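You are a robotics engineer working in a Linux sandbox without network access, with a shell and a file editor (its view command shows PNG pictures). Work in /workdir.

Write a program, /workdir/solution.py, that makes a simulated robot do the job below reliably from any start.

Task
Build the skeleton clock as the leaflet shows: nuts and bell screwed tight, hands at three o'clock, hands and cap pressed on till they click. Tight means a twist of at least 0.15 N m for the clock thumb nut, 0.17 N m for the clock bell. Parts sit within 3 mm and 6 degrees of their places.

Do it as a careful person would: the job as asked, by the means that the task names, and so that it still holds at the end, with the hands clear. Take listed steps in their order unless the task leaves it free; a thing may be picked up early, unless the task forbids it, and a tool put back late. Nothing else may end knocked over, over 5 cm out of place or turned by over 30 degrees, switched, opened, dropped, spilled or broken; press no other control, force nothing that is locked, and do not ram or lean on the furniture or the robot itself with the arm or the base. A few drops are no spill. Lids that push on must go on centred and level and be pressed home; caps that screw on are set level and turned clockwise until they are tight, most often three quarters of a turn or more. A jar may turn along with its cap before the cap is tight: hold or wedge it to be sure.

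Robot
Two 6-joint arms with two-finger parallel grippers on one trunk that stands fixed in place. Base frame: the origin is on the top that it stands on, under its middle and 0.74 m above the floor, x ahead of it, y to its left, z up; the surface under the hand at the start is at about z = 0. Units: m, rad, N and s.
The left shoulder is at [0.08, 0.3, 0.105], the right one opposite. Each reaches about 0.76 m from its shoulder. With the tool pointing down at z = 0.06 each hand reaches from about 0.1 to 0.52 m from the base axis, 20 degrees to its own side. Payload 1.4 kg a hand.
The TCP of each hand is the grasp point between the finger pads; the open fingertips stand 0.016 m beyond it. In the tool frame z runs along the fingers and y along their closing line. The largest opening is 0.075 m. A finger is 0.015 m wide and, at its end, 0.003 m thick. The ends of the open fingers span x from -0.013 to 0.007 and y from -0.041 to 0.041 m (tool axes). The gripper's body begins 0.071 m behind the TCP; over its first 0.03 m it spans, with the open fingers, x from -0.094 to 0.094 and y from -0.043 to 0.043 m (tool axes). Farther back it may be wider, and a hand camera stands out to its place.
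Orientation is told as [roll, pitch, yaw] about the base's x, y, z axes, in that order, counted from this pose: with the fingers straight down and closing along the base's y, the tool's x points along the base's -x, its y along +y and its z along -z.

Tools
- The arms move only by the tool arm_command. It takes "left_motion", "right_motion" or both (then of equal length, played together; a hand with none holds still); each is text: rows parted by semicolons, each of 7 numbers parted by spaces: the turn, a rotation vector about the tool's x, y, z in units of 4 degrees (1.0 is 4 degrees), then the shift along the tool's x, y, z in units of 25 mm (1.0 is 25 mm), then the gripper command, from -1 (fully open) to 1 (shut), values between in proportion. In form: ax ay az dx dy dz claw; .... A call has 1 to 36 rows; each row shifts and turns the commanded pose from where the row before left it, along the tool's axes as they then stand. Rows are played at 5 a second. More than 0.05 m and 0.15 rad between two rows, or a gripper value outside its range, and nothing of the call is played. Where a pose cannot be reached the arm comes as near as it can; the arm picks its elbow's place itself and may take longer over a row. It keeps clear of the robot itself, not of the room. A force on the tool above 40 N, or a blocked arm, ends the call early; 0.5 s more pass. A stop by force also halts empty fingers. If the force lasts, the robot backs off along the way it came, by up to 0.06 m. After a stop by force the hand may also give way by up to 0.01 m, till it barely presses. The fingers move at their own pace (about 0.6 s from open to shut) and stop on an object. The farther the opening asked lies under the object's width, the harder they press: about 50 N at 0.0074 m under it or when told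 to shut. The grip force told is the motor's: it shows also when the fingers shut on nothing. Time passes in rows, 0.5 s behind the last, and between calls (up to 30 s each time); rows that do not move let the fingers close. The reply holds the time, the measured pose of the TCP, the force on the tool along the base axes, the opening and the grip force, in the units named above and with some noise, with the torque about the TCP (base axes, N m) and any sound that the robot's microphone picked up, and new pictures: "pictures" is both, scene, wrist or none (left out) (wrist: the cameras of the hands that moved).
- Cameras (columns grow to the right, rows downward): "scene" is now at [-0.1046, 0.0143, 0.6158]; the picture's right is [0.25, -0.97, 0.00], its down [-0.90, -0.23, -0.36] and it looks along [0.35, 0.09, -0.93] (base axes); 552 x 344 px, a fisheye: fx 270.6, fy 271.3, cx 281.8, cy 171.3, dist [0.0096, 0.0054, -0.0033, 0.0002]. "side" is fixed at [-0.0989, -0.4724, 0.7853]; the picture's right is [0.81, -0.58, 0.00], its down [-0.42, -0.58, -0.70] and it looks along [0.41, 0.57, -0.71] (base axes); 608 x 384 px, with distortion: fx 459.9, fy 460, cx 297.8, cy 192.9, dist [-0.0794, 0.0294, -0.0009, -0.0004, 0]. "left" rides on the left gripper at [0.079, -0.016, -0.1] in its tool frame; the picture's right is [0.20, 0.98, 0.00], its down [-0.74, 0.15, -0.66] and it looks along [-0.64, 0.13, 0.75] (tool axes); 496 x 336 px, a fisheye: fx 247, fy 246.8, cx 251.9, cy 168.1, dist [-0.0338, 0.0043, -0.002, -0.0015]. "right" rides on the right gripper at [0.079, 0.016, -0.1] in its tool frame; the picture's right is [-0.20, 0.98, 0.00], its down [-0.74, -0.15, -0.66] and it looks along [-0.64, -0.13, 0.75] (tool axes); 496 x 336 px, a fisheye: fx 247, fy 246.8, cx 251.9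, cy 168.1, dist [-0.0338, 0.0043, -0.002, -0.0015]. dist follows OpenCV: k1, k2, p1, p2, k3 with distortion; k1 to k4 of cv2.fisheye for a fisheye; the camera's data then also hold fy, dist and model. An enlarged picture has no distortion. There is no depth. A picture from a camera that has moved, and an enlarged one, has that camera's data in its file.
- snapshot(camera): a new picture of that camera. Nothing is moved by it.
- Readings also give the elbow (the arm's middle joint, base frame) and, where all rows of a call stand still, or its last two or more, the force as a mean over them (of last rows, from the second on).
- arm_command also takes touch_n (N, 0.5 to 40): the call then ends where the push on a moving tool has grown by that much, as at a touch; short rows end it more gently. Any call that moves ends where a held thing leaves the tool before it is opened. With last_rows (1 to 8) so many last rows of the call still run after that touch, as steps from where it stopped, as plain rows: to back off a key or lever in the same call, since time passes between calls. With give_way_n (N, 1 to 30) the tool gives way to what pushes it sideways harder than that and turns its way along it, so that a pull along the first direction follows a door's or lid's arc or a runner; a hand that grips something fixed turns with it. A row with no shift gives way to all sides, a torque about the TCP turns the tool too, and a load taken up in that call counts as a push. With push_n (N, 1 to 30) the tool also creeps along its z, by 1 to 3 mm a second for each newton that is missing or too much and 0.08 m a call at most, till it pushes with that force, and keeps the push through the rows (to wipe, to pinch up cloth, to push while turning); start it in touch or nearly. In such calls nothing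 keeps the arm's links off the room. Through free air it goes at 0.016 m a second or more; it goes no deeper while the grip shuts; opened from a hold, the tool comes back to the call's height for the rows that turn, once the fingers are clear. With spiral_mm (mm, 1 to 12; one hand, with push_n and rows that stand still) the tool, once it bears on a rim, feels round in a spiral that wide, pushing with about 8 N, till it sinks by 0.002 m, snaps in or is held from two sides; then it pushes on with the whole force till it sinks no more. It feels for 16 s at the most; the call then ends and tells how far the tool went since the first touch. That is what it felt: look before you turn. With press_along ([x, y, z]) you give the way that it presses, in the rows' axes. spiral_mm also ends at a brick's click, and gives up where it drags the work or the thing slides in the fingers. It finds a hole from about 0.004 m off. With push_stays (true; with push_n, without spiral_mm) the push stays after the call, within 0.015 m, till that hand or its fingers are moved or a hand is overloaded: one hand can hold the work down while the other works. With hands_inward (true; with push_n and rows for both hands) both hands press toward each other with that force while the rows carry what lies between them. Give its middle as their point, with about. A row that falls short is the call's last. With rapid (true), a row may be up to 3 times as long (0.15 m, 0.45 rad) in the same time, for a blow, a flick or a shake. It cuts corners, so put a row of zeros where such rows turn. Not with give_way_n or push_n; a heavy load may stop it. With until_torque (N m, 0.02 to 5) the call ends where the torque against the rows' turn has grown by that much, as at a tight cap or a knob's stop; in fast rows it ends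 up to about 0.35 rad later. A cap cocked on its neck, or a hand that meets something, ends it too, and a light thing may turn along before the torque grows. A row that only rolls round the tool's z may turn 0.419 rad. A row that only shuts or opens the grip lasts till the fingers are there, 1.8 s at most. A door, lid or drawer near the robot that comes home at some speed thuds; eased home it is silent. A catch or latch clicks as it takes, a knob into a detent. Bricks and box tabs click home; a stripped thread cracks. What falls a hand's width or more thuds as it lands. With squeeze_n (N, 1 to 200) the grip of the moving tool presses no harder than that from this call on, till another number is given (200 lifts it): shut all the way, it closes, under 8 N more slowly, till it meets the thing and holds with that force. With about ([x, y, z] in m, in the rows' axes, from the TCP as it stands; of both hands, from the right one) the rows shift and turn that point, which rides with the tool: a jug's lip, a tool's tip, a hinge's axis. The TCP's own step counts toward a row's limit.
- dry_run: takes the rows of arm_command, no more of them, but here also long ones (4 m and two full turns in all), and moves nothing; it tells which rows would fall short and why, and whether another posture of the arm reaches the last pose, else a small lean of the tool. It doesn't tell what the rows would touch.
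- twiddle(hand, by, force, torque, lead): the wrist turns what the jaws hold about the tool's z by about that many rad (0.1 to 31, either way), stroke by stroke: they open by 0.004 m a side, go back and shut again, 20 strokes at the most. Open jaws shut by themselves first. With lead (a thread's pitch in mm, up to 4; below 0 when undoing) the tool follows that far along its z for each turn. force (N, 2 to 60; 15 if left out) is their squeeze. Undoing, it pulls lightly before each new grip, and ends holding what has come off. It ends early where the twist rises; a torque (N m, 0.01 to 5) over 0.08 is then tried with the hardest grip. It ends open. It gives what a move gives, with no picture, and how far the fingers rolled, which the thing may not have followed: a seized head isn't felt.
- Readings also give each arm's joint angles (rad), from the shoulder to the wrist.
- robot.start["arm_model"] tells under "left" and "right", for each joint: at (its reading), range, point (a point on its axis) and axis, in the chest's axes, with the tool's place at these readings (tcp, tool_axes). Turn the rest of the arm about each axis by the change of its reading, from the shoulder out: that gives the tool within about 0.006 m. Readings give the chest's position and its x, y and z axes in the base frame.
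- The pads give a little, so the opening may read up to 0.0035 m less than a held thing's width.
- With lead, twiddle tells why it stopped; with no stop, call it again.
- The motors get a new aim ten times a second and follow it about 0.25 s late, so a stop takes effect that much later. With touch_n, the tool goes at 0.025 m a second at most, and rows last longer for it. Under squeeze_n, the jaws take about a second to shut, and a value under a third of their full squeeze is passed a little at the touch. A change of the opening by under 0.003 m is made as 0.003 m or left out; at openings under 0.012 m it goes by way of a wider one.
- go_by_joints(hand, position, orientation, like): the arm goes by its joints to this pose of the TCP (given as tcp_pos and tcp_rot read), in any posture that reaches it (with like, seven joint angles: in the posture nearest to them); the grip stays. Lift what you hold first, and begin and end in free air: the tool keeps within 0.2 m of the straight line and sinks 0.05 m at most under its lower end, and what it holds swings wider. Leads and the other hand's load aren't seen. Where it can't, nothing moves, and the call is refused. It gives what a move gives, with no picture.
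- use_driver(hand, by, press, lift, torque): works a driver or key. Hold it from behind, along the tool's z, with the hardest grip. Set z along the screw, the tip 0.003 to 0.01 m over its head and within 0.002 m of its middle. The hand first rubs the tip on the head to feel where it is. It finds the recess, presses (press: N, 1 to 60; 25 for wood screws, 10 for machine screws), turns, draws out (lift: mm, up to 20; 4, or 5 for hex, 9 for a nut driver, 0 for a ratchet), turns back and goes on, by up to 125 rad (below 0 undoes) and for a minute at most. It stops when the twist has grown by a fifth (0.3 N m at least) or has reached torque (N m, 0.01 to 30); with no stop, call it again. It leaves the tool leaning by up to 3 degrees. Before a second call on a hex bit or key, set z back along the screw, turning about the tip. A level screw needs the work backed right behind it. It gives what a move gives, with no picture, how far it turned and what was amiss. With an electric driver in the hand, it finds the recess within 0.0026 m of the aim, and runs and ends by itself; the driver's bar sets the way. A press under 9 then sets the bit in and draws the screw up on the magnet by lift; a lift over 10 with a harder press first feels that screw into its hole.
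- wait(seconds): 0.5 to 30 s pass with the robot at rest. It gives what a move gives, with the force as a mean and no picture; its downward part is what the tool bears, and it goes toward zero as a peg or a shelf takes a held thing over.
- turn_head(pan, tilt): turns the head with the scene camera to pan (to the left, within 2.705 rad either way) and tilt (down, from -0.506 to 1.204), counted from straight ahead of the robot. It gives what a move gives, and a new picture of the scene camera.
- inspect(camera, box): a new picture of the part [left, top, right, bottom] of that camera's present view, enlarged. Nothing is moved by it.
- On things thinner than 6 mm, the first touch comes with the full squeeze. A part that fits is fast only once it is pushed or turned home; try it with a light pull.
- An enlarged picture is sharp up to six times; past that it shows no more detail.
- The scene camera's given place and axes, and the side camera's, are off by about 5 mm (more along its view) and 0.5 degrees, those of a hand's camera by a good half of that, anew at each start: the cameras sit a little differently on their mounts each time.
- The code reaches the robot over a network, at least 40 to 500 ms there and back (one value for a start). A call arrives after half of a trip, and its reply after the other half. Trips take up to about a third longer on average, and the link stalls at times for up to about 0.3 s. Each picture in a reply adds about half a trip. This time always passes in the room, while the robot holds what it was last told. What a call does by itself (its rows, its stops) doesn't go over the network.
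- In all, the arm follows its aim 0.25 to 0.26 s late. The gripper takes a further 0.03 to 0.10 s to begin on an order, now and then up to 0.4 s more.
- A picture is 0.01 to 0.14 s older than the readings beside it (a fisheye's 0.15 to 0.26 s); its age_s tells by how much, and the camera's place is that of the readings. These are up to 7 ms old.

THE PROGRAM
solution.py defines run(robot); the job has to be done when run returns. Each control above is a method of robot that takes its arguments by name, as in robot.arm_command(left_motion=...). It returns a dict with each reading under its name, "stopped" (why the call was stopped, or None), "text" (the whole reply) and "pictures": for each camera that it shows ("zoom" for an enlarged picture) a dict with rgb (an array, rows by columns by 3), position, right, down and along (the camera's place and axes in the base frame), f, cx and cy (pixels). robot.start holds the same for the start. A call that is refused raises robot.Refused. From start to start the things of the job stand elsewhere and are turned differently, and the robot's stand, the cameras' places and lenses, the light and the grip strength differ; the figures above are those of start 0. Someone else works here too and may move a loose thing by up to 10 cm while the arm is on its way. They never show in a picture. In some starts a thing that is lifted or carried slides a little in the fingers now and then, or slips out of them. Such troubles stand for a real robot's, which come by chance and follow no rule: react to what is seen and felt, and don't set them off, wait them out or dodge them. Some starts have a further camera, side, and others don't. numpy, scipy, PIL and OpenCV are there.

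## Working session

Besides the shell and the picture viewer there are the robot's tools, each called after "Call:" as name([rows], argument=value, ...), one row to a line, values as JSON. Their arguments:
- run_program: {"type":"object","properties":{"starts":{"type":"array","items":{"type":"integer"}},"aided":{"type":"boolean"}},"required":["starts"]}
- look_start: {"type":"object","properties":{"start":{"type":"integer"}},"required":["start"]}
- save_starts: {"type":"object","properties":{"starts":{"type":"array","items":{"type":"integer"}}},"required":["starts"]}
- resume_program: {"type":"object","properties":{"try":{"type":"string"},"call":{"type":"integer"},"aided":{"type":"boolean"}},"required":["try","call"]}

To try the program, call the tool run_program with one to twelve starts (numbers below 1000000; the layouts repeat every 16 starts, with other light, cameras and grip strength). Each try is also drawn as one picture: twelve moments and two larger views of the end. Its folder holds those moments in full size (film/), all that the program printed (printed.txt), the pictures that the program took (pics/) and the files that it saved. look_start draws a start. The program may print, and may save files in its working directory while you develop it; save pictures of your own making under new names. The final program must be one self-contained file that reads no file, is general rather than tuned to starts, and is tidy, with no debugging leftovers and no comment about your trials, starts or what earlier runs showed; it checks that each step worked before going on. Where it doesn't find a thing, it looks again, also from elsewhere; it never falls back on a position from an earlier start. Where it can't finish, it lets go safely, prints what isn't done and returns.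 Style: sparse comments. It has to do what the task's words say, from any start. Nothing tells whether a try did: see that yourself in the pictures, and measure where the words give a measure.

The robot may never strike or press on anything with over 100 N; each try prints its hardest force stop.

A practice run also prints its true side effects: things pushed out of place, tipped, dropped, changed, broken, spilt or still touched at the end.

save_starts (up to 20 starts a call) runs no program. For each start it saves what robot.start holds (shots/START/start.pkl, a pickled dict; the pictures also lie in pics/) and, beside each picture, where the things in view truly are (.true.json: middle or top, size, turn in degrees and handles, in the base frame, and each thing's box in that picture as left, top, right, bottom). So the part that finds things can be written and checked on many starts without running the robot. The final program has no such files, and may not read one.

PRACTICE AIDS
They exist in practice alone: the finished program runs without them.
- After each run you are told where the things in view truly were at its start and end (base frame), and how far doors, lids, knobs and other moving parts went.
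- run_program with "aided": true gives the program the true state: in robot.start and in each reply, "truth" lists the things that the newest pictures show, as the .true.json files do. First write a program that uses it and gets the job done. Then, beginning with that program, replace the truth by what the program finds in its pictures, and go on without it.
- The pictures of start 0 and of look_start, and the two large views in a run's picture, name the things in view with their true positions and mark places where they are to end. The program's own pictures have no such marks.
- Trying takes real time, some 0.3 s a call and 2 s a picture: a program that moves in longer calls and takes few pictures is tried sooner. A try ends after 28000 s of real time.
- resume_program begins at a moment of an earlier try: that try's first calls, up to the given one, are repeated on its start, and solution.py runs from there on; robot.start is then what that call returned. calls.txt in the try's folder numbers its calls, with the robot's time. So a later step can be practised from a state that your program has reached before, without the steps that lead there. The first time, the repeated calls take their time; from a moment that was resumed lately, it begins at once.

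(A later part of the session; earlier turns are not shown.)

```bash
cd /workdir && cat src/d_vision.py src/d_vision2.py
```

```text
# ---------------------------------------------------------------- vision

def coloured(name, colours):
    """Whether colours, given relative to the bench's grey, can be those of that stuff."""
    r, g, b = np.moveaxis(colours, -1, 0)
    light = r + g + b + .02
    warmth, yellow = (r - b) / light, (g - b) / (abs(r - b) + .01)
    return (light > 5.5) | {'brass': (warmth > .17) & (yellow > .35), 'copper': (warmth > .12) & (yellow < .44),
                            'blue': (warmth < -.06) & (light < 1.3) | (warmth < -.2), 'black': (abs(warmth) < .25) & (light < 1.4),
                            'steel': (abs(warmth) < .2) & (light > .7)}[name]


class Picture:
    """An enlarged (pinhole) picture, the camera's pose and the things that may block its view."""

    def __init__(self, shot, camera, screens=()):
        self.image = cv2.GaussianBlur(shot['rgb'].astype(np.float32), (0, 0), .8)
        self.f, self.middle = shot['f'], np.array([shot['cx'], shot['cy']])
        self.size = np.array(self.image.shape[1::-1])
        self.camera, self.screens = camera, list(screens)
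        self.maps, self.grey = {}, np.median(self.image[::8, ::8], (0, 1))

    def pixels(self, points):
        return self.middle + self.f * points[..., :2] / np.maximum(points[..., 2:], 1)

    def edges_of(self, shape, M, screens=(), clip=True):
        """Points on the shape's visible edges, their pixels, the edges' normals there and their kinds."""
        eye = self.camera[:3, 3]
        rows = shape.outline(carry(inv(M), eye))
        view = inv(self.camera) @ M
        pixels = self.pixels(carry(view, rows[:, :3]))
        if clip:
            keep = self.visible(carry(M, rows[:, :3]), screens)
            rows, pixels = rows[keep], pixels[keep]
        along = self.pixels(carry(view, rows[:, :3] + .01 * rows[:, 3:6])) - pixels
        normals = along[:, ::-1] * (-1, 1) / (norm(along, axis=1)[:, None] + 1e-12)
        return rows[:, :3], pixels, normals, rows[:, 6] > 0

    def inside(self, points, margin=0):
        seen = carry(inv(self.camera), points)
        pixels = self.pixels(seen)
        return (seen[:, 2] > 30) & (pixels > margin).all(1) & (pixels < self.size - 1 - margin).all(1)

    def visible(self, points, screens=()):
        keep = self.inside(points, 4)
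        for screen, place in self.screens + list(screens):
            back = inv(place)
            keep[keep] = ~screen.hides(carry(back, points[keep]), carry(back, self.camera[:3, 3]))
        return keep

    def colours(self, points):
        pixels = self.pixels(carry(inv(self.camera), points)).astype(np.float32)
        return cv2.remap(self.image, pixels[None], None, cv2.INTER_LINEAR, borderMode=cv2.BORDER_REPLICATE)[0]

    def shows(self, colour, points, radius):
        """Which points have some of that colour within radius of them."""
        mask = coloured(colour, self.image[::4, ::4] / self.grey)
        away = cv2.distanceTransform(np.uint8(~mask), cv2.DIST_L2, 3)
        seen = carry(inv(self.camera), points)
        x, y = (self.pixels(seen).clip(0, self.size - 1) // 4).astype(int).T
        return self.inside(points) & (away[y, x] < radius * self.f / seen[:, 2] / 4)

    def edge_maps(self, shrink):
        """For eight directions, how much a shrunk copy looks like an edge of that direction near each pixel."""
        if shrink not in self.maps:
            small = cv2.resize(self.image, None, fx=1 / shrink, fy=1 / shrink, interpolation=cv2.INTER_AREA)
            gx, gy = (cv2.Sobel(small, -1, *k) for k in ((1, 0), (0, 1)))
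            a, b = (gx * gx - gy * gy).sum(2), 2 * (gx * gy).sum(2)
            size = np.hypot(a, b) + 1e-6
            strength = np.clip(np.sqrt(size) / (.55 * cv2.blur(small.mean(2), (5, 5)) + 22) - .15, 0, 1)
            maps = [strength * np.maximum(a * np.cos(k) + b * np.sin(k), 0) ** 2 / size ** 2 for k in np.arange(8) * np.pi / 4]
            maps = np.array([cv2.GaussianBlur(m.astype(np.float32), (0, 0), .7) for m in maps])
            maps -= .7 * cv2.GaussianBlur(maps.mean(0), (0, 0), 2)
            self.maps[shrink] = np.pad(maps, ((0, 0), (1, 1), (1, 1)))
        return self.maps[shrink]

    def scan(self, shape, stance, spots, step):
        """How well the shape's edges match when it is shifted from stance to each spot; step is their spacing."""
        scores = np.zeros(len(spots))
        view = inv(self.camera)
        distance = norm(spots.mean(0) - self.camera[:3, 3])
        cells = np.floor((spots[:, :2] - spots[:, :2].min(0)) / (.25 * distance)) @ (1, 1000)
        for cell in np.unique(cells):
            group = spots[cells == cell]
            M = at(*group.mean(0)) @ stance
            points, _, normals, _ = self.edges_of(shape, M, clip=False)
            if len(points) < 12:
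                continue
            every = len(points) // 70 + 1
            bins = np.round(np.arctan2(normals[::every, 1], normals[::every, 0]) * 8 / np.pi).astype(int) % 8
            scale = self.f / carry(view, M[:3, 3])[2]
            shrink = 2 ** max(0., np.round(2 * np.log2(.55 * step * scale)) / 2)
            maps = self.edge_maps(shrink)
            seen = carry(view @ stance, points[::every]).astype(np.float32) + (group @ view[:3, :3].T).astype(np.float32)[:, None]
            x, y = ((seen[..., k] / seen[..., 2] * float(self.f / shrink) + float((self.middle[k] + .5) / shrink + 1))
                    .clip(0, maps.shape[2 - k] - 1).astype(np.int32) for k in (0, 1))
            scores[cells == cell] = maps[bins, y, x].mean(1) * min(1, 2.2 - 2.2 * abs(np.exp(.25j * np.pi * bins).mean()))
        return scores

    def snap(self, pixels, normals, printed, reach):
        """How far along each normal the nearest clear edge lies, and how clear it is."""
        steps = np.arange(-np.ceil(reach) - 3, np.ceil(reach) + 3.1, .5)
        spots = pixels[:, None] + normals[:, None] * steps[:, None]
        aside = normals[:, None, ::-1] * (-1.5, 1.5)
        strip = sum(cv2.remap(self.image, (spots + k * aside).astype(np.float32), None, cv2.INTER_LINEAR,
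                              borderMode=cv2.BORDER_REPLICATE) for k in (-1, 0, 1)) / 3
        step = norm(strip[:, 7:-5] - strip[:, 5:-7], axis=2)
        line = (strip[:, 2:-10] + strip[:, 10:-2] - 2 * strip[:, 6:-6]).mean(2)
        strength = np.where(printed[:, None], line, step)
        clear = (strength / (.018 * strip[:, 6:-6].mean(2) + 1.6))[:, 1:-1]
        steps = steps[7:-7]
        peak = (strength[:, 1:-1] >= strength[:, :-2]) & (strength[:, 1:-1] > strength[:, 2:])
        merit = np.where(peak, np.sqrt(abs(clear)) * np.exp(-(steps / reach) ** 2), 0) * (clear > .5)
        n, i = np.arange(len(pixels)), merit.argmax(1)
        a, b, c = strength[n, i], strength[n, i + 1], strength[n, i + 2]
        offset = steps[i] + .25 * np.clip((a - c) / np.minimum(a - 2 * b + c, -1e-6), -1, 1)
        return offset, np.clip(clear[n, i] - .5, 0, 1) * (merit[n, i] > 0)


class Fit:
    """A shape's pose as fitted to the edges in pictures. doubt is that of the guess: mm and rad, in its axes.
    score is the share of its edges that match, weakest that share among the edges of the worst direction."""

    def __init__(self, shape, guess, pictures, doubt, reach=2., screens=(), start=None):
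        M = guess if start is None else start
        prior = np.diag(np.array(doubt, float) ** -2)
        self.score = self.weakest = self.count = 0
        for share in (1, 1, .7, .5, .35, .2, .1, 0):
            found = [self.match(picture, shape, M, reach * share, screens) for picture in pictures]
            found = [f for f in found if f]
            if not found:
                break
            for _ in range(3):
                slopes, misses, clear, slack = map(np.concatenate, zip(*[self.misses(M, *f) for f in found]))
                weights = clear / (1 + (misses / slack) ** 2) ** 2 / slack ** 2 * min(1, 150 / len(clear))
                change = np.linalg.solve(slopes.T * weights @ slopes + prior,
                                         slopes.T @ (weights * misses) - prior @ twist(inv(guess) @ M))
                M = M @ pose(change[:3], change[3:])
            marks, (nx, ny) = clear * np.exp(-(misses / slack) ** 2), np.vstack([f[2] for f in found]).T
            ways = np.round(np.arctan2(ny, nx) * 4 / np.pi).astype(int) % 4
            self.score, self.count = marks.mean(), len(marks)
            self.weakest = ((np.bincount(ways, marks, 4) + 1) / (np.bincount(ways, minlength=4) + 3)).min()
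        self.pose = M

    @staticmethod
    def match(picture, shape, M, reach, screens):
        points, pixels, normals, printed = picture.edges_of(shape, M, screens)
        if len(points) < 12:
            return None
        scale = picture.f / np.median(carry(inv(picture.camera) @ M, points)[:, 2])
        slack = np.hypot(.9, scale * np.hypot(.1, .6 * reach))
        offsets, clear = picture.snap(pixels, normals, printed, max(2 * slack / 1.2, 2))
        return picture, points, normals, (pixels * normals).sum(1) + offsets, clear, np.full(len(clear), slack)

    @staticmethod
    def misses(M, picture, points, normals, targets, clear, slack):
        view = inv(picture.camera) @ M
        seen = carry(view, points)
        pull = np.c_[normals, -(normals * seen[:, :2]).sum(1) / seen[:, 2]] * picture.f / seen[:, 2:] @ view[:3, :3]
        return np.c_[pull, np.cross(points, pull)], targets - (picture.pixels(seen) * normals).sum(1), clear, slack


def best_of(fits):
    return max(fits, key=lambda fit: fit.score)


def grid(middle, span, step):
    x, y = np.meshgrid(*[np.arange(-k, k + step / 2, step) for k in np.broadcast_to(span, 2)])
    return np.c_[x.ravel() + middle[0], y.ravel() + middle[1], np.zeros(x.size)]


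def best_places(picture, shape, stances, spots, step, count, spacing=8.):
    """The best matching poses of the shape, some way apart, among all stances at all spots."""
    scores = np.array([picture.scan(shape, stance, spots, step) for stance in stances])
    turns, places = np.array(stances)[:, :3, :3], []
    for _ in range(count):
        k, i = np.unravel_index(scores.argmax(), scores.shape)
        if scores[k, i] > 0:
            places.append((scores[k, i], at(*spots[i]) @ stances[k]))
        scores[np.ix_(norm(turns - turns[k], axis=(1, 2)) < .35, norm(spots - spots[i], axis=1) < spacing)] = 0
    return places


def fit_widely(picture, shape, place, span, turn=.06):
    """The best fit of a big, nearly level thing within span of place."""
    stances = [at(0, 0, place[2, 3] + up, yaw_of(place) + by) for by in np.arange(-turn, turn + .01, .06) for up in (-10, 0, 10)]
    starts = [place] + [M for _, M in best_places(picture, shape, stances, grid(place[:2, 3], span, 3), 3, 3)]
    loose = 15, 15, 15, .08, .08, .08
    return Fit(shape, best_of(Fit(shape, M, [picture], loose, 5) for M in starts).pose, [picture], loose, 1)


def plate_in(picture, middle):
    """The front plate's likeliest pose round middle, on the bench or on the clock, if anything looks like it."""
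    stances = [at(0, 0, z, yaw) for z, yaw in product((8, 30, 55, 80), circle(60))]
    places = best_places(picture, PLATE.shape, stances, grid(middle, 105, 7), 7, 5, 15)
    tilts = [pose(turn=(x, y, 0)) for x, y in product((0, .17, -.17), repeat=2)]
    fits = [Fit(PLATE.shape, M @ tilt, [picture], (15, 15, 15, .12, .12, .08), 6) for (_, M), tilt in product(places, tilts)]
    fits = [fit for fit in fits if fit.score > .3 and fit.count > 300]
    return best_of(fits).pose if fits else None


def twelve_ahead(picture, M):
    """The dial's pose, turned so that x points at the red numeral, or where that does not show, at the nearest hour."""
    hub = [(Shape().rod(12, 8.2, 18), M)]

    def tints(patch, ways):
        points = np.vstack([carry(M @ at(0, 0, 8.1, way), patch) for way in ways])
        return picture.colours(points).reshape(len(ways), -1, 3), picture.visible(points, hub).reshape(len(ways), -1)

    ways = circle(360)
    colours, seen = tints([(r, 0, 0) for r in (40.3, 41, 41.7)], ways)
    light = colours.mean((1, 2))
    dark = np.clip(1 - light / (median_filter(light, 15, mode='wrap') + 1), 0, 1) * seen.all(1)
    hours = np.angle(dark ** 2 @ np.exp(12j * ways)) / 12 + circle(12)
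    colours, seen = tints(grid((32, 0), (4.5, 5.5), .5), hours)
    r, g, b = np.moveaxis(colours / (np.percentile(colours, 75, axis=1, keepdims=True) + 1), -1, 0)
    red = ((r - g - abs(g - b) > .08) & seen).mean(1)
    return M @ at(0, 0, 0, hours[red.argmax() if red.max() > 2 * np.sort(red)[-2] + .03 else 0])


def rating(picture, part, fit):
    """How surely a fit shows the part: by its edges, its colour and its teeth."""
    colour = np.median(picture.colours(carry(fit.pose, part.patch)), 0) / picture.grey
    score = fit.score + .5 * min(fit.weakest - fit.score + .15, 0) - .25 * (not coloured(part.colour, colour))
    if part is CAP and tilt_of(fit.pose) > 2.1:
        return 0.
    if part.teeth:
        radius, height, count = part.teeth
        a = circle(4 * count)
        ring = picture.colours(carry(fit.pose, np.c_[radius * np.cos(a), radius * np.sin(a), height - 1 + 0 * a]))
        half, whole = (norm(ring - np.roll(ring, k, 0), axis=1).mean() for k in (2, 4))
        score += .3 * np.clip(1 - whole / (half + .01), -.5, .5)
    return score


class Thing:
    """A part where it was seen, how well it matched there and from where it was seen."""

    def __init__(self, part, place, score=1., length=1e3, eye=None):
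        self.part, self.place, self.score, self.weight = part, place, score, (score - .4) * length
        self.eye, self.sure = self.middle + 200 * UP if eye is None else eye, eye is None

    @property
    def middle(self):
        return carry(self.place, UP * self.part.height / 2)

    @property
    def heights(self):
        return carry(self.place, self.part.skin)[:, 2]

    def resembles(self, other):
        return self.part is other.part and norm(self.middle - other.middle) < 20

    def is_within(self, other):
        x, y, z = carry(inv(other.place), self.middle)
        return np.hypot(x, y) < 9 and -1 < z < other.part.height + 1

    def explains(self, other):
        """Whether the other is just a piece of this one."""
        if norm(self.middle - other.middle) > 160 or self.part is PLATE and other.part.colour != 'brass':
            return False
        points = carry(self.place, self.part.points) - other.eye
        rays = [point - other.eye for point in (other.middle, carry(other.place, UP * other.part.height))]
        return any(norm(np.cross(points, ray), axis=1).min() < 5 * norm(ray) for ray in rays)


def disc(middle, radius, step):
    spots = grid(middle, radius, step)
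    return spots[norm(spots[:, :2] - middle[:2], axis=1) <= radius]


def sightings(picture, part, spots, step, tipped):
    """What looks like the part, upright or tipped, on these spots of one floor."""
    spots = spots[picture.shows(part.colour, spots + UP * part.height / 2, part.height / 2 + 6)]
    if not len(spots):
        return []
    found, doubt = [], part.doubt(4, 6, .15 if tipped or part is DIAL else .04)
    shape = part.core if tipped else part.rough
    for match, M in best_places(picture, shape, part.stances(tipped), spots, step, 24 if tipped else 4, 14):
        if match < .12:
            break
        if part is DIAL:
            M = twelve_ahead(picture, Fit(shape, M, [picture], doubt, 2.5).pose)
        elif part.keyed and tipped:
            M = Fit(shape, M, [picture], doubt, 2.5).pose
            turned = [M @ at(0, 0, 0, yaw) for yaw in circle(2 * part.turns)]
            M = max(turned, key=lambda M: picture.scan(part.shape, M, np.zeros((1, 3)), step)[0])
        fit = Fit(part.shape, M, [picture], doubt, 1 if part is DIAL else 2 + .5 * tipped)
        low = carry(fit.pose, part.skin)[:, 2].min() - spots[0, 2]
        score = rating(picture, part, fit) - .02 * max(-5 - low, low - 15, 0) - .1 * (tipped and part in (NUT, CAP))
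        if score > .45 and fit.count > .6 * len(part.shape.outline(carry(inv(fit.pose), picture.camera[:3, 3]))):
            found.append(Thing(part, fit.pose, score, fit.count * part.shape.step, picture.camera[:3, 3]))
    return sorted(found, key=lambda thing: -thing.weight)


def agreed(part, guesses, pictures):
    """The thing that all the pictures bear out best, of those guessed and the same turned over."""
    things = []
    for guess, flip in product(guesses, (False, True)):
        place, ray = part.flipped(guess.place) if flip else guess.place, guess.middle - guess.eye
        shifts = np.outer(np.arange(-12, 13, 2), ray / norm(ray))
        place = at(*shifts[sum(picture.scan(part.rough, place, shifts, 1.5) for picture in pictures).argmax()]) @ place
        place = Fit(part.shape, place, pictures, part.doubt(4, 4, .12), 2.5).pose
        fits = [Fit(part.shape, place, [picture], part.doubt(1, 1, .025), 1) for picture in pictures]
        scores = np.array([rating(picture, part, fit) for picture, fit in zip(pictures, fits)])
        counts = np.array([fit.count for fit in fits])
        things.append(((scores - .35) @ counts, Thing(part, place, np.sort(scores[counts >= counts.max() / 2])[-2:].mean())))
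    return max(things, key=lambda pair: pair[0])[1]


def sift(things):
    """The sightings that nothing better explains, best first."""
    kept = []
    for thing in sorted(things, key=lambda thing: -thing.weight):
        if not any(other.explains(thing) for other in kept):
            kept.append(thing)
    return kept
```

```bash
cd /workdir && cat src/e_arm.py
```

```text
# ---------------------------------------------------------------- arms

STRETCHED = .68  # With a straighter elbow the force readings mean nothing.


def shot_pose(shot):
    return axes_pose(1000 * np.array(shot['position']), shot['right'], shot['down'], shot['along'])


def enlarge(robot, camera, lens, spot, radius):
    """An enlarged shot of a ball around spot, which is given in the fisheye camera's axes."""
    off = np.hypot(spot[0], spot[1]) + 1e-9
    angle = np.arctan2(off, spot[2])
    angle *= 1 + sum(k * angle ** (2 * i + 2) for i, k in enumerate(lens['dist']))
    middle = np.array([lens['cx'], lens['cy']]) + lens['f'] * angle * spot[:2] / off
    size = np.array(lens['rgb'].shape[1::-1])
    half = int(np.clip(lens['f'] * np.arctan2(radius, norm(spot)), size[0] / 12, size[1] / 2))
    x, y = (int(k) for k in np.clip(middle, half, size - half))
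    return robot.inspect(camera=camera, box=[x - half, y - half, x + half, y + half])['pictures']['zoom']


class Arm:
    """One arm with its hand camera. Poses are true ones: the readings, corrected by what the camera has shown."""
    JOINTS = [0, 1, 3, 4, 5, 6]
    HAND = np.array([(-81, -66, -108, 15, 61, -35), (-78, -37, -250, -7, 30, -90), (63, -34, -131, 98, -6, -107)])
    LAG = np.array([2, 2, 2, .008, .008, .012])
    DOUBT = np.r_[.025, .02, .03, .05, .05, .03, .005, .015, .02, .01, 3, 3, 5, .006, .006, .006, 14, 14, 5]

    def __init__(self, robot, side):
        self.robot, self.side = robot, side
        start = robot.start
        model, chest = start['arm_model'][side], 1000 * np.array(start['chest position'])
        self.zero, self.limits, points, axes = (np.array(model[k])[self.JOINTS] for k in ('at', 'range', 'point', 'axis'))
        self.limits[2, 0] = STRETCHED
        self.points, self.axes = 1000 * points + chest, axes / norm(axes, axis=1)[:, None]
        self.rest = axes_pose(1000 * np.array(model['tcp']) + chest, *model['tool_axes'])
        self.errors = np.zeros(len(self.DOUBT))
        self.claw, self.grey, self.clicked, self.fingertips, self.trail = -1., None, False, (-1., None), []
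        self.take(start)
        self.aim = self.reading
        self.lens = start['pictures'][side]
        self.mount = inv(self.reading) @ shot_pose(self.lens)

    def take(self, reply):
        def get(name):
            return np.array(reply[f'{self.side}_{name}'])

        roll, pitch, yaw = get('tcp_rot')
        self.reply, self.q, self.gap = reply, get('joint angles')[self.JOINTS], 1000 * float(get('finger_gap'))
        self.force = np.array(reply.get(f'{self.side}_mean force', get('contact_force')))
        self.torque = get('wrist_torque')
        self.clicked |= any(sound in str(reply.get('heard')) for sound in ('snap', 'click'))
        self.note(at(*1000 * get('tcp_pos'), yaw) @ pose(turn=(0, pitch, 0)) @ pose(turn=(roll, 0, 0)) @ DOWN)
        return reply

    def note(self, reading):
        self.reading = reading
        self.q = self.solve(reading, self.q, true=False, margin=-1.)[0]

    def chain(self, q):
        M, points, axes = np.eye(4), np.zeros((6, 3)), np.zeros((6, 3))
        for i, angle in enumerate(q - self.zero):
            points[i], axes[i] = M[:3, :3] @ self.points[i] + M[:3, 3], M[:3, :3] @ self.axes[i]
            joint = pose(turn=self.axes[i] * angle)
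            joint[:3, 3] = self.points[i] - joint[:3, :3] @ self.points[i]
            M = M @ joint
        return M @ self.rest, points, axes

    def true_chain(self, q):
        """The chain with the joints' offsets, their sag under the hand's weight and the shift of the arm's foot."""
        M, points, axes = self.chain(q)
        lever = (M[:3, 3] + 3 * points[5]) / 4 - points[1:5]
        load = (axes[1:5, 1] * lever[:, 0] - axes[1:5, 0] * lever[:, 1]) / 300
        M, points, axes = self.chain(q + self.errors[:6] + np.r_[0, self.errors[6:10] * load, 0])
        return at(*self.errors[16:]) @ M, points + self.errors[16:], axes

    def solve(self, goal, q=None, true=True, margin=.04, stiff=200.):
        """The joint readings that come nearest to goal and the miss; stiff weighs a radian in mm."""
        low, high = self.limits[:, 0] + margin, self.limits[:, 1] - margin
        if q is None:
            bearing = self.bearing(goal[:3, 3])
            q = np.array([-bearing, .4, 1.3, 1.2, np.pi / 2, wrap(heading_of(goal) - bearing)])
        q = np.clip(q, low, high)
        for _ in range(30):
            M, points, axes = self.true_chain(q) if true else self.chain(q)
            miss = np.r_[goal[:3, 3] - M[:3, 3], stiff * turn_of(goal @ inv(M))]
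            slopes = np.vstack([np.cross(axes, M[:3, 3] - points).T, stiff * axes.T])
            pull = slopes.T @ miss
            slopes[:, (q <= low) & (pull < 0) | (q >= high) & (pull > 0)] = 0
            change = np.linalg.solve(slopes.T @ slopes + 4 * np.eye(6), slopes.T @ miss)
            q = np.clip(q + change / max(1, abs(change).max() / .4), low, high)
            if abs(change).max() < 5e-5:
                break
        return q, norm(miss)

    @property
    def foot(self):
        return self.points[0, :2] + self.errors[16:18]

    def bearing(self, point):
        return np.arctan2(*(point[:2] - self.foot)[::-1])

    def radius(self, point):
        return norm(point[:2] - self.foot)

    @property
    def tool(self):
        return self.true_chain(self.q)[0]

    @property
    def eye(self):
        """The camera's pose in tool axes."""
        return self.mount @ pose(self.errors[10:13], self.errors[13:16])

    def look(self, point, radius, screens=()):
        spot = carry(inv(self.tool @ self.eye), point)
        shot = enlarge(self.robot, self.side, self.lens, spot, radius)
        self.note(shot_pose(shot) @ inv(self.mount))
        tool = self.tool
        picture = Picture(shot, tool @ self.eye, [(Gripper(self.gap), tool), *screens])
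        if self.grey is not None:
            picture.grey = self.grey
        return picture

    def row(self, step=np.eye(4)):
        return ' '.join(f'{k:.4f}' for k in np.r_[turn_of(step) / deg(4), step[:3, 3] / 25, self.claw])

    def send(self, rows, **options):
        """Plays the rows; gives the reason if they were stopped."""
        for i in range(0, len(rows), 36):
            motion = {f'{self.side}_motion': '; '.join(rows[i:i + 36])}
            try:
                reply = self.take(self.robot.arm_command(**motion, **options))
            except self.robot.Refused as refusal:
                raise Trouble(f'a move was refused: {refusal}')
            stopped = reply['stopped'] or 'out of reach' in reply['text'] and 'a pose is out of reach'
            if stopped:
                if 'left the tool' in stopped:
                    self.take(self.robot.wait(seconds=1.5))
                self.aim = self.reading
                return stopped
        return None

    def rows(self, poses, pace, swing=.13):
        steps = [inv(A) @ B for A, B in zip(poses, poses[1:])]
        costs = np.cumsum([0] + [max(norm(s[:3, 3]) / pace, norm(turn_of(s)) / swing, 1e-6) for s in steps])
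        rows, last = [], poses[0]
        for cost in np.linspace(0, costs[-1], int(np.ceil(costs[-1])) + 1)[1:]:
            i = min(np.searchsorted(costs, cost), len(steps)) - 1
            share = (cost - costs[i]) / (costs[i + 1] - costs[i])
            now = poses[i] @ pose(share * steps[i][:3, 3], share * turn_of(steps[i]))
            rows.append(self.row(inv(last) @ now))
            last = now
        return rows

    def follow(self, *legs, pace=40., fine=True, **options):
        """Goes through each leg's joint readings; a fine move keeps the motors' aim as far ahead as it now is."""
        first = last = self.reading if fine else self.aim
        rows = []
        for leg in filter(len, legs):
            poses = [last] + [self.chain(q)[0] for q in leg]
            rows += self.rows(poses, pace) + [self.row()]
            last = poses[-1]
        self.aim = self.aim @ inv(first) @ last
        return self.send(rows + [self.row()] * (1 if pace < 20 else 4), **options)

    def move(self, *goals, **options):
        """Straight on through the goals."""
        path = [self.q]
        for goal in goals:
            q, miss = self.solve(goal, path[-1], margin=.005)
            if miss > 2:
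                raise Trouble('a pose is out of reach')
            path.append(q)
        return self.follow(path[1:], **options)

    def approach(self, goal):
        """Comes down to goal with every joint moving one set way, so that their friction always leaves the same error."""
        q, miss = self.solve(goal, self.q, margin=.005)
        if miss > 2:
            raise Trouble('a pose is out of reach')
        self.follow([np.clip(q + (.02, -.022, -.028, .025, .028, .035), *self.limits.T)], [q], pace=5)

    def settle(self, goal, within=.7, tries=3):
        for _ in range(tries):
            miss = twist(inv(self.tool) @ goal)
            if norm(miss[:3]) < within and norm(miss[3:]) < within / 100:
                break
            self.move(goal, pace=15)

    def feel(self, goal, force=8., within=1.2, early=2.5):
        """Goes slowly to goal, unless something is in the way; gives the way that is left.
        A stop more than early before the goal may be the joints' friction, so it goes on once with more force."""
        way = goal[:3, 3] - self.tool[:3, 3]
        left, stalls, harder = norm(way), 0, 1.
        way = way / left
        while left > within and stalls < 2:
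            stopped = self.move(goal, pace=5, touch_n=force * harder)
            before, left = left, (goal[:3, 3] - self.tool[:3, 3]) @ way
            if stopped and left > max(early, before - 3) and harder == 1:
                harder = 1.8
            else:
                stalls += (1 + bool(stopped)) * (left > before - .8)
        return left

    def relax(self):
        """Takes the strain out of the arm."""
        if norm((self.aim - self.reading)[:3, 3]) > 1.5:
            rows, self.aim = self.rows([self.aim, self.reading], 40), self.reading
            self.send(rows)

    def hang_free(self):
        """Corrects the reckoned aim by the reading, from which it cannot be far in free air."""
        lag = np.clip(twist(inv(self.reading) @ self.aim), -self.LAG, self.LAG)
        self.aim = self.reading @ pose(lag[:3], lag[3:])

    def lift(self, by, pace):
        self.follow(self.column(self.tool, self.q, carry(self.tool, TIP * UP)[2] + by)[1:], pace=pace)

    def column(self, start, q, height):
        """Joint readings on the way straight up from start, leaning only where the arm has to."""
        path = [q]
        rise = height - carry(start, (0, 0, TIP))[2]
        for by in np.linspace(0, rise, int(max(rise, 0) / 15) + 2)[1:] if rise > 1 else ():
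            path.append(self.solve(raised(start, by), path[-1], stiff=15.)[0])
        return path

    def route(self, q, goal, rise, drop, tuck=None, swing=1.2):
        """From q up till the fingertips are at rise, across and down from drop. If asked, the hand goes across
        drawn in to the radius tuck, and is drawn in no more than swing toward the other arm."""
        up, down = self.column(self.true_chain(q)[0], q, rise), self.column(goal, self.solve(goal)[0], drop)[::-1]
        stops = [up[-1], down[0]]
        if tuck:
            inward = -np.sign(self.foot[1])
            ways = [inward * min(inward * self.bearing(self.chain(q)[0][:3, 3]), swing) for q in stops]
            stops[1:1] = [self.solve(self.posture(way, tuck, max(rise, drop)), stiff=15.)[0] for way in ways]
        across = [q for a, b in zip(stops, stops[1:]) for q in np.linspace(a, b, int(abs(a - b).max() / .05) + 2)[1:]]
        return up[1:], across, down[1:]

    def elbow_room(self, q, cloud=np.zeros((0, 3))):
        """How far the hand keeps from the robot's body, and the wrist from the head's mast and the cloud."""
        tool, points, axes = self.chain(q)
        foot = points[0] * (1, 1, 0)
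        rods = ((60 * UP, (-130, 0, 480), 24), (20 * UP, 21 * UP, 49), (foot, foot + 60 * UP, 49),
                (points[1] - 25 * axes[1], points[1] + 25 * axes[1], 37), (points[1], points[2], 39))
        lines = np.vstack([np.linspace(a, b, 12) for a, b, _ in rods])
        near = (carry(inv(tool), lines) * (1, np.sign(foot[1]), 1))[:, None]
        hand = norm(np.maximum(np.maximum(self.HAND[:, :3] - near, near - self.HAND[:, 3:]), 0), axis=2).min(1)
        wrist = np.array([points[3], points[4], points[4] + 60 * axes[4]])
        return min((hand - np.repeat([rod[2] for rod in rods], 12)).min(), cdist(wrist, lines[:12]).min() - 62,
                   cdist(wrist + self.errors[16:], cloud[cloud[:, 2] > 60]).min(initial=99) - 42)

    def allows(self, path):
        """Whether the robot would follow these joint readings; near its own body or the other arm, it is asked."""
        if min(map(self.elbow_room, path)) > 25 and max(abs(q[0]) for q in path) < 1.3:
            return True
        poses = [self.aim] + [self.chain(q)[0] for q in path[::-(len(path) // 30 + 1)][::-1]]
        rows = '; '.join(self.row(inv(A) @ B) for A, B in zip(poses, poses[1:]))
        return 'every row is in reach' in self.robot.dry_run(**{f'{self.side}_motion': rows})['text']

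    def posture(self, bearing, radius, height):
        return tool_at(carry(at(*self.foot, height, bearing), (radius, 0, 0)), bearing)

    def ease(self, cloud, *goals):
        """How comfortably the arm goes through the goals; below zero, it can't."""
        q, ease = None, 1.
        for goal in goals:
            if goal[2, 2] > -.4 or self.radius(goal[:3, 3]) > 740:
                return -1.
            q, miss = self.solve(goal, q, margin=.07)
            if miss > .3:
                return -1.
            slack = np.minimum(q - self.limits[:, 0], self.limits[:, 1] - q).min()
            ease = min(ease, slack / .3, self.elbow_room(q, cloud) / 25, 2 - 1.8 * abs(q[4] - np.pi / 2))
        return ease

    def open(self, gap):
        self.claw = float(np.clip(1 - gap / 37.5, -1, 1))
        return self.send([self.row()] * 2)

    def shut(self, squeeze=200):
        self.claw = 1.
        return self.send([self.row()] * 3, squeeze_n=squeeze)

    def see_fingers(self):
        """Finds the middle between the open fingertips in the camera's axes."""
        self.take(self.robot.wait(seconds=1))
        self.mount = inv(self.reading) @ shot_pose(self.robot.snapshot(camera=self.side)['pictures'][self.side])
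        picture, shape = self.look(carry(self.tool, (6, 0, 5)), 56), fingers_shape(self.gap)
        picture.camera, picture.screens = self.mount, []
        starts = best_places(picture, shape, [at(0, 0, z) for z in range(-10, 11, 2)], grid((0, 0), 10, .75), .75, 6, 2)
        fit = best_of(Fit(shape, M, [picture], (4, 4, 4, .005, .005, .005), 1) for _, M in starts)
        if fit.score > self.fingertips[0]:
            self.fingertips = fit.score, carry(inv(self.mount) @ fit.pose, (0, 0, TIP))

    def adjust(self, sights, place):
        """Fits the arm's errors to sights of a thing at place, each of joint readings and the thing's pose in the camera."""
        def misses(x):
            self.errors = x * self.DOUBT
            rows = [x, (carry(self.eye, self.fingertips[1]) - TIP * UP) / .25]
            for q, seen in sights:
                rows.append(twist(inv(self.true_chain(q)[0]) @ place @ inv(self.eye @ seen)) / (.6, .6, .6, .003, .003, .003))
            return np.concatenate(rows)

        x = least_squares(misses, self.errors / self.DOUBT, loss='soft_l1', f_scale=3, max_nfev=25).x
        return np.sqrt(np.mean(misses(x)[len(x):] ** 2))
```

```bash
cd /workdir && cat src/f_bench.py
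```

```text
# ---------------------------------------------------------------- the bench

SHEET = np.array([(.56 * z, y, z) for z in range(0, 270, 12) for y in range(-216, 217, 12)], float)
KITS = Shape().block(-122, 18, 440, 470, 0, 20).block(-110, 30, 470, 640, 0, 80)
KITS.block(-105, -15, -500, -420, 0, 45).block(-130, 0, -590, -510, 0, 130)
NEIGHBOURS = [(-130, 435, 25, 900), (-900, 560, 900, 900), (-110, -900, -5, -420), (-900, -900, 900, -470), (220, -900, 900, -390)]
PLINTH = -88, -81, 165, 81
RACKS = [(-100, 85, 180, 405), (-30, -240, 200, -100)]
ROUTES = [(75, 75), (75, 130), (130, 75), (130, 130), (135, 135, 300), (130, 75, 280), (75, 130, 280), (150, 150, 200),
          (75, 75, 260), (130, 0, 240), (0, 130, 240), (130, 130, 180, 3), (90, 90, 160, 3), (0, 0)]
PEGS = Shape().block(-70, 150, 115, 375, 0, 22).skin() - DECK * UP


def within(points, zones):
    u, v, _ = points.T
    return np.any([(a < u) & (u < c) & (b < v) & (v < d) for a, b, c, d in zones], 0)


def neighbours():
    """The other kits on the bench and their leaflets, as they stand round the clock's base."""
    sheets = [carry(M, SHEET) for M in (at(5, -669), at(365, -600, 0, np.pi), at(235, 795))]
    return np.vstack([KITS.skin(), *sheets]) - DECK * UP


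class Sheet:
    """The leaflet as something that blocks a view."""

    @staticmethod
    def hides(points, eye):
        depths = points @ (1, 0, -.56)
        aside = points[:, 1] + (eye[1] - points[:, 1]) * depths / (depths - eye @ (1, 0, -.56))
        return (depths > 20) & (abs(aside) < 218)


class Bench:
    """What is known to stand on the bench, and moves that keep clear of it."""

    def __init__(self, robot):
        self.robot = robot
        self.left, self.right = Arm(robot, 'left'), Arm(robot, 'right')
        self.clock, self.base, self.site, self.leaflet, self.rails = base_shape(), None, None, None, None
        self.things, self.fixed, self.ghosts, self.kits, self.cramped = [], [], [], neighbours(), 0

    def idle(self, arm):
        """The other arm, and where it waits while this one works."""
        other, bearing = (self.right, .1) if arm is self.left else (self.left, .9)
        return other, other.posture(bearing, 190, 165)

    def cloud(self, arm, but=None, now=False):
        """Points on everything that the arm's hand must not touch, with the other arm as it is now or parked."""
        other, parked = self.idle(arm)
        body = Shape().rod(48, 0, 50).rod(105, 130, 450, *(other.tool if now else parked)[:2, 3])
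        body.rod(40, 0, 60, *arm.foot).rod(45, 0, 100, *other.foot).rod(60, 100, 400, *other.foot)
        things = [carry(thing.place, thing.part.skin) for thing in self.things if thing is not but and thing.sure]
        kits, pegs = carry(self.site, self.kits), carry(self.site, PEGS)
        if but is not None:
            kits = kits[norm(kits - but.middle, axis=1) > (but.part.radius + 30 * self.cramped) * bool(self.cramped)]
            pegs = pegs[norm(pegs - but.middle, axis=1) > but.part.radius + 35 + 30 * self.cramped]
        return np.vstack([body.skin(), carry(self.leaflet, SHEET), carry(self.base, self.clock.skin()), kits, pegs, *things])

    @staticmethod
    def room(tool, gap, cloud, load=None):
        """How far the hand, and a load given as points in tool axes, keep from the cloud and the top."""
        gripper = Gripper(gap)
        near = carry(inv(tool), cloud)
        near = near[(abs(near - (0, 0, -100)) < (130, 130, 180)).all(1)]
        room = min(gripper.distance(near).min(initial=50), gripper.lowest(tool))
        return room if load is None else min(room, cKDTree(load).query(near, distance_upper_bound=50)[0].min(initial=50))

    def go(self, arm, goal, load=None, but=None, then=()):
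        """Takes the hand to goal by the first way that has room enough, if need be first back the way it came;
        then are poses that have to follow."""
        cloud, ways = self.cloud(arm, but, True), []
        hang = 0 if load is None else max(carry(goal, UP * TIP)[2] - carry(goal, load)[:, 2].min(), 0)
        onward = [arm.solve(M)[0] for M in then]
        arm.hang_free()
        for back, (rise, drop, *tuck) in product(([], arm.trail[::-1]), ROUTES):
            legs = back, *arm.route([arm.q, *back][-1], goal, rise + hang, drop + hang, *tuck)
            path = [arm.q, *sum(legs, [])]
            rooms = [min(self.room(arm.true_chain(q)[0], arm.gap, cloud, load), arm.elbow_room(q, cloud) + 10) for q in path]
            steps = np.arange(len(rooms))
            want = np.minimum(np.minimum(rooms[0] + 2 * steps, rooms[-1] + 2 * steps[::-1]) - 3, 15)
            lack = (want - rooms).max()
            if lack <= 0 and arm.allows(path + onward):
                break
            if 0 < lack < 12:
                ways.append((lack, legs, path))
        else:
            legs = next((legs for _, legs, path in sorted(ways, key=lambda way: way[0]) if arm.allows(path + onward)), None)
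            if legs is None:
                raise Trouble('there is no clear way')
        arm.trail = [[arm.q, *legs[0]][-1], *sum(legs[1:], [])]
        stopped = arm.follow(*legs, fine=False)
        if stopped:
            if 'inject' not in stopped and 'left the' not in stopped: print('   STOP', len(legs[0]), (rise, drop, tuck), round(lack, 1), 'q', arm.q.round(2), 'elbow', arm.elbow_room(arm.q).round(), 'tip', carry(arm.tool, TIP * UP).round(), 'goal', arm.solve(goal)[0].round(2), 'least', round(min(map(arm.elbow_room, path))), [arm.reply[arm.side + '_elbow']])  #DBG
            raise Trouble(stopped)

    def goes(self, *args, **options):
        try:
            self.go(*args, **options)
        except Trouble:
            print('   no go:', __import__('sys').exc_info()[1])  #DBG
            return False
        return True

    def use(self, arm):
        """Parks the other arm."""
        other, parked = self.idle(arm)
        if apart(other.tool, parked) > 30 and not any(self.goes(other, parked) for _ in range(3)):
            raise Trouble(f'the {other.side} arm does not get out of the way')

    @property
    def screens(self):
        return [(Sheet, self.leaflet), (self.clock, self.base)]

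    def in_sight(self, point, eye):
        """Whether the leaflet, and for a point beside it the clock, leave the view from eye free."""
        screens = self.screens[:1] if self.floors(point[None])[1][0] else self.screens
        return not any(screen.hides(carry(inv(M), [point]), carry(inv(M), eye))[0] for screen, M in screens)

    def viewpoints(self, arm, point):
        """Poses from which point is seen from well above and clear of the fingers, each from another side."""
        cloud, rays = self.cloud(arm), []
        for turn in (0, .8, -.8, 1.5, -1.5):
            for aside, (height, lean) in product((0, .45, -.45), ((140, .1), (140, .25), (130, .45), (105, -.05), (75, -.35))):
                tool = tool_at((0, 0, height), arm.bearing(point) + turn, lean)
                camera = tool @ arm.eye
                ray = camera[:3, :3] @ (aside, -.36, 1)
                goal = at(*(point - camera[:3, 3] - ray * (point[2] - camera[2, 3]) / ray[2])[:2]) @ tool
                if (arm.radius(goal[:3, 3]) < 160 or any(norm(ray - other) < .33 for other in rays)
                        or not self.in_sight(point, (goal @ arm.eye)[:3, 3])):
                    continue
                if self.room(goal, arm.gap, cloud) > 20 and arm.ease(cloud, goal) > .2 and arm.elbow_room(arm.solve(goal)[0], cloud) > 12:
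                    rays.append(ray)
                    yield goal
                    break

    def view(self, arm, point, radius, skip=0):
        self.use(arm)
        for goal in islice(self.viewpoints(arm, point), skip, None):
            if self.goes(arm, goal):
                return arm.look(point, radius, self.screens)
        return None

    def overlook(self, shape, middle, span, radius, step, z, turn):
        """Where the head's camera sees a big level thing within span of middle and turned by up to turn."""
        lens = self.robot.turn_head(pan=.2, tilt=.85)['pictures']['scene']
        shot = enlarge(self.robot, 'scene', lens, carry(inv(shot_pose(lens)), middle), radius)
        picture = Picture(shot, shot_pose(shot))
        stances = [at(0, 0, z, yaw) for yaw in np.arange(-turn, turn + .01, .07)]
        places = best_places(picture, shape, stances, grid(middle, span, step), step, 4, 2.5 * step)
        if not places:
            raise Trouble('the head camera does not make out the kit')
        fit = best_of(Fit(shape, M, [picture], (10, 10, 3, .003, .003, .05), step) for _, M in places)
        print('overlook %.2f' % fit.score, fit.pose[:3, 3].round(1), np.degrees(yaw_of(fit.pose)).round(2))  #DBG
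        return level(fit.pose, z)

    def see_plate(self, middle, place=None):
        """Looks for the front plate round middle, unless its rough place is known; tells whether it is there."""
        if place is None:
            picture = self.view(self.left, middle, 210) or self.view(self.right, middle, 210)
            place = picture and plate_in(picture, middle)
            if place is None:
                return False
        picture = self.view(self.left, place[:3, 3], 150) or self.view(self.right, place[:3, 3], 150)
        fit = picture and fit_widely(picture, PLATE.shape, place, 15)
        dbg('plate', picture, PLATE, fit, place)  #DBG
        if not fit or fit.score < .5:
            return False
        place = level(fit.pose) if tilt_of(fit.pose) < .04 else fit.pose
        self.things = [thing for thing in self.things if thing.part is not PLATE] + [Thing(PLATE, place, fit.score)]
        return True

    def calibrate(self, arm, shape, place):
        """Learns the arm's errors from views of a big thing at place; tells whether the views agree."""
        self.use(arm)
        arm.errors = 0 * arm.errors
        arm.see_fingers()
        sights, cloud, spread = [], self.cloud(arm), np.inf
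        for x, y, turn, lean in ((0, 0, 0, .1), (0, 0, 1.1, 0), (-10, 20, -1.6, 0), (30, 0, -.8, .45), (-40, 0, .6, -.25),
                                 (-10, 40, -.9, -.1), (50, 10, .7, .3), (0, -40, 1.5, .1), (-30, -20, -.3, .3)):
            heading = arm.bearing(place[:3, 3])
            goal = tool_at(carry(at(*place[:2, 3], 140, heading), (x, y, 0)), heading + turn, lean)
            goal = arm.true_chain(arm.solve(goal, stiff=15., margin=.08)[0])[0]
            if self.room(goal, arm.gap, cloud) < 18 or arm.ease(cloud, goal) < 0 or not self.goes(arm, goal):
                continue
            if arm.fingertips[0] < .87:
                arm.see_fingers()
            picture = arm.look(carry(place, (10, 0, 0)), 135)
            fit = fit_widely(picture, shape, place, 54 if len(sights) < 3 else 12)
            if fit.score > .5:
                sights.append((arm.q, inv(picture.camera) @ fit.pose))
                spread = arm.adjust(sights, place)
        print('calibrated', arm.side, len(sights), 'spread %.2f' % spread, 'tips %.2f' % arm.fingertips[0], (arm.errors / arm.DOUBT).round(1), arm.errors[16:].round(1))  #DBG
        return len(sights) > 3 and spread < 4

    def nearer(self, point):
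        """The arm to look at a point; the left one, which does the building, has the first choice."""
        return self.left if self.left.radius(point) < max(400, self.right.radius(point)) else self.right

    def floors(self, points):
        """Which points are over the open bench, clear of the leaflets and the other kits, and which over the clock."""
        behind, aside, up = carry(inv(self.leaflet), points).T
        clock = within(carry(inv(self.base), points), [PLINTH])
        taken = clock | within(carry(inv(self.site), points), NEIGHBOURS)
        return ~taken & ((behind < .56 * up - 4) | (abs(aside) > 225)) & (points[:, 0] > -70), clock

    def on_top(self, points):
        """Which points are on the bench's own top."""
        return self.floors(points)[0] & ~within(carry(inv(self.site), points), RACKS)

    def tiles(self, spots):
        """Pictures of the spots, each of which is 15 mm over the floor that it is meant for."""
        for spot in spots:
            picture = self.view(self.nearer(spot), spot, 110)
            if picture:
                yield spot, picture

    def cover(self, arm, turn=0):
        """Tiles that together show the arm's share of the bench; each turn takes others, and goes farther out."""
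        spots = carry(level(self.site, 15), grid((35, 30), (345 + 30 * turn, 450 + 30 * turn), 15))
        spots = np.array([spot for spot in spots[self.floors(spots)[0]]
                          if self.nearer(spot) is arm and 55 < arm.radius(spot) < 630 and norm(spot[:2]) > 55])
        spans, unseen = cdist(spots, spots), np.ones(len(spots))
        for i in np.argsort([300 * arm.bearing(spot) * np.cos(2 * turn) + arm.radius(spot) * np.sin(2 * turn + .5) for spot in spots]):
            if unseen[i]:
                choices = sorted(np.flatnonzero(spans[i] < 80), key=lambda j: -unseen @ (spans[j] < 82))
                for j in choices[:50:12]:
                    picture = self.view(arm, spots[j], 110, turn)
                    if picture:
                        unseen[(spans[j] < 82) & picture.visible(spots)] = 0
                        yield spots[j], picture
                        break
                unseen[spans[i] < 35] = 0

    def notice(self, tiles, parts, tipped):
        """Adds what the tiles show of these parts to the known things."""
        for part, (spot, picture) in product(parts, tiles):
            spots = disc(spot, 90, 2.5) + (spot[2] - 15) * UP
            built = [thing for thing in self.fixed if thing.heights.max() > spot[2] - 3]
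            for thing in sightings(picture, part, spots[self.floors(spots + 10 * UP)[int(spot[2] > 20)]], 2.5, tipped):
                if not any(map(thing.resembles, self.ghosts)) and not any(other.explains(thing) for other in built):
                    self.things.append(thing)
        self.things = sift(self.things)

    def loose(self, part, sure=True):
        return sorted((thing for thing in self.things if thing.part is part and thing.sure == sure), key=lambda thing: -thing.score)

    def forget(self, thing):
        self.things = [other for other in self.things if other is not thing]

    def examine(self, thing, arm=None):
        """Looks at a doubtful thing from several sides; gives it as it truly lies, if it is there."""
        part, arm = thing.part, arm or self.nearer(thing.middle)
        if part is PLATE:
            return self.see_plate(thing.middle) and self.loose(PLATE)[0]
        self.use(arm)
        goals = (goal for goal in self.viewpoints(arm, thing.middle) if self.goes(arm, goal))
        pictures = [arm.look(thing.middle, part.reach + 30, self.screens) for _ in islice(goals, 3)]
        spots = disc(thing.middle, 20, 1.5) + max(thing.heights.min() - 4, 0) * UP
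        guesses = [seen for picture, tipped in product(pictures[:2], (False, True))
                   for seen in sightings(picture, part, spots, 1.5, tipped)[:3]]
        seen = agreed(part, [thing] + guesses, pictures) if pictures else None
        for picture in pictures:  #DBG
            dbg('examine', picture, part, type('F', (), dict(pose=seen.place, score=seen.score, count=0)), thing.place)  #DBG
        self.forget(thing)
        if not seen or seen.score < .56 + .08 * (part.colour == 'black') or any(map(seen.is_within, self.fixed + self.loose(part))):
            self.ghosts.append(thing)
            return None
        if part is DIAL:
            seen.place = twelve_ahead(pictures[0], seen.place)
        self.things = sift(self.things + [seen])
        return seen

    def confirm(self, part, least):
        """Examines the likeliest doubtful sightings of a part till one holds good."""
        return any(self.examine(thing) for thing in self.loose(part, False)[:3] if thing.score > least and thing in self.things)

    def search(self, part, tiles):
        """Goes through the tiles till one more such part is surely seen."""
        self.ghosts = []
        if part is PLATE:
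            return any(self.see_plate(spot) for spot, _ in islice(tiles, 0, None, 3))
        for tile, tipped in ((tile, tipped) for tile in tiles for tipped in (False, True)):
            self.notice([tile], [part], tipped)
            if self.confirm(part, .62):
                return True
        return self.confirm(part, .48)

    def seek(self, part, middle):
        """Looks round a spot, on the bench and on the clock, for a part that has moved or fallen."""
        spots = [(middle[0] + r * np.cos(way), middle[1] + r * np.sin(way), 15) for r, n in ((0, 1), (85, 5)) for way in circle(n)]
        if apart(at(*middle), self.base @ at(40, 0)) < 200:
            tops = (25, 45, 72)[:1 + (len(self.fixed) > 1) + (len(self.fixed) > 9)]
            spots[1:1] = [carry(level(self.base, top), (u, 0, 15)) for top, u in product(tops, (-15, 95))]
        return self.search(part, self.tiles(np.array(spots)))

    def see_clock(self):
        """Finds the base and the leaflet, and calibrates the left arm on the base."""
        for _ in range(3):
            self.base = self.site = self.overlook(self.clock, (320, 150, 25), (90, 170), 260, 5, DECK, .42)
            self.leaflet = self.overlook(leaflet_shape(), carry(self.base, (250, 0, 100)), (70, 160), 330, 8, 0, .14)
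            if self.calibrate(self.left, self.clock, self.base):
                break
            self.use(self.right)
        else:
            raise Trouble('the left camera does not make out the clock')
        pictures = list(filter(None, (self.view(self.left, carry(self.leaflet, (15, y, 25)), 130) for y in (190, -190))))
        fit = best_of(Fit(leaflet_shape(), self.leaflet, pictures, (12, 12, 1, .01, .02, .04), 4, start=self.leaflet @ at(*spot))
                      for spot in grid((0, 0), 10, 10))
        if fit.score > .6:
            self.leaflet = level(fit.pose, 0)

    def first_tiles(self, arm):
        """Pictures of the arm's share of the bench, from which it also learns how the top looks to its camera."""
        tiles, colours = list(self.cover(arm)), []
        for spot, picture in tiles:
            points = disc(spot, 100, 8)
            colours += list(picture.colours(points)[self.on_top(points) & picture.inside(points)])
        arm.grey = np.median(colours, 0)
        for _, picture in tiles:
            picture.grey = arm.grey
            keep_tile(_, picture)  #DBG
        return tiles

    def survey(self):
        """Calibrates both arms and looks over the whole bench."""
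        self.see_clock()
        tiles = self.first_tiles(self.left)
        self.use(self.right)
        self.use(self.left)
        middle = carry(self.base, (90, -180, 0))
        self.rails = self.overlook(PLATE.shape, middle, 110, 230, 5, 12, .42)
        if not any((self.see_plate(middle, self.rails) or self.seek(PLATE, middle))
                   and self.calibrate(self.right, PLATE.shape, self.loose(PLATE)[0].place) for _ in range(3)):
            raise Trouble('the front plate does not show')
        tiles += self.first_tiles(self.right)
        self.notice(tiles, LOOSE, False)
        for thing in self.things:
            thing.sure |= thing.score > .7 and tilt_of(thing.place) < .06 and thing.part is not PILLAR
        for tipped, part in product((None, False, True), LOOSE):
            if tipped is not None and len(self.loose(part)) < part.count:
                self.notice(tiles, [part], tipped)
            while len(self.loose(part)) < part.count and self.confirm(part, .5):
                pass
        self.things = [thing for thing in self.things if thing.sure]
```

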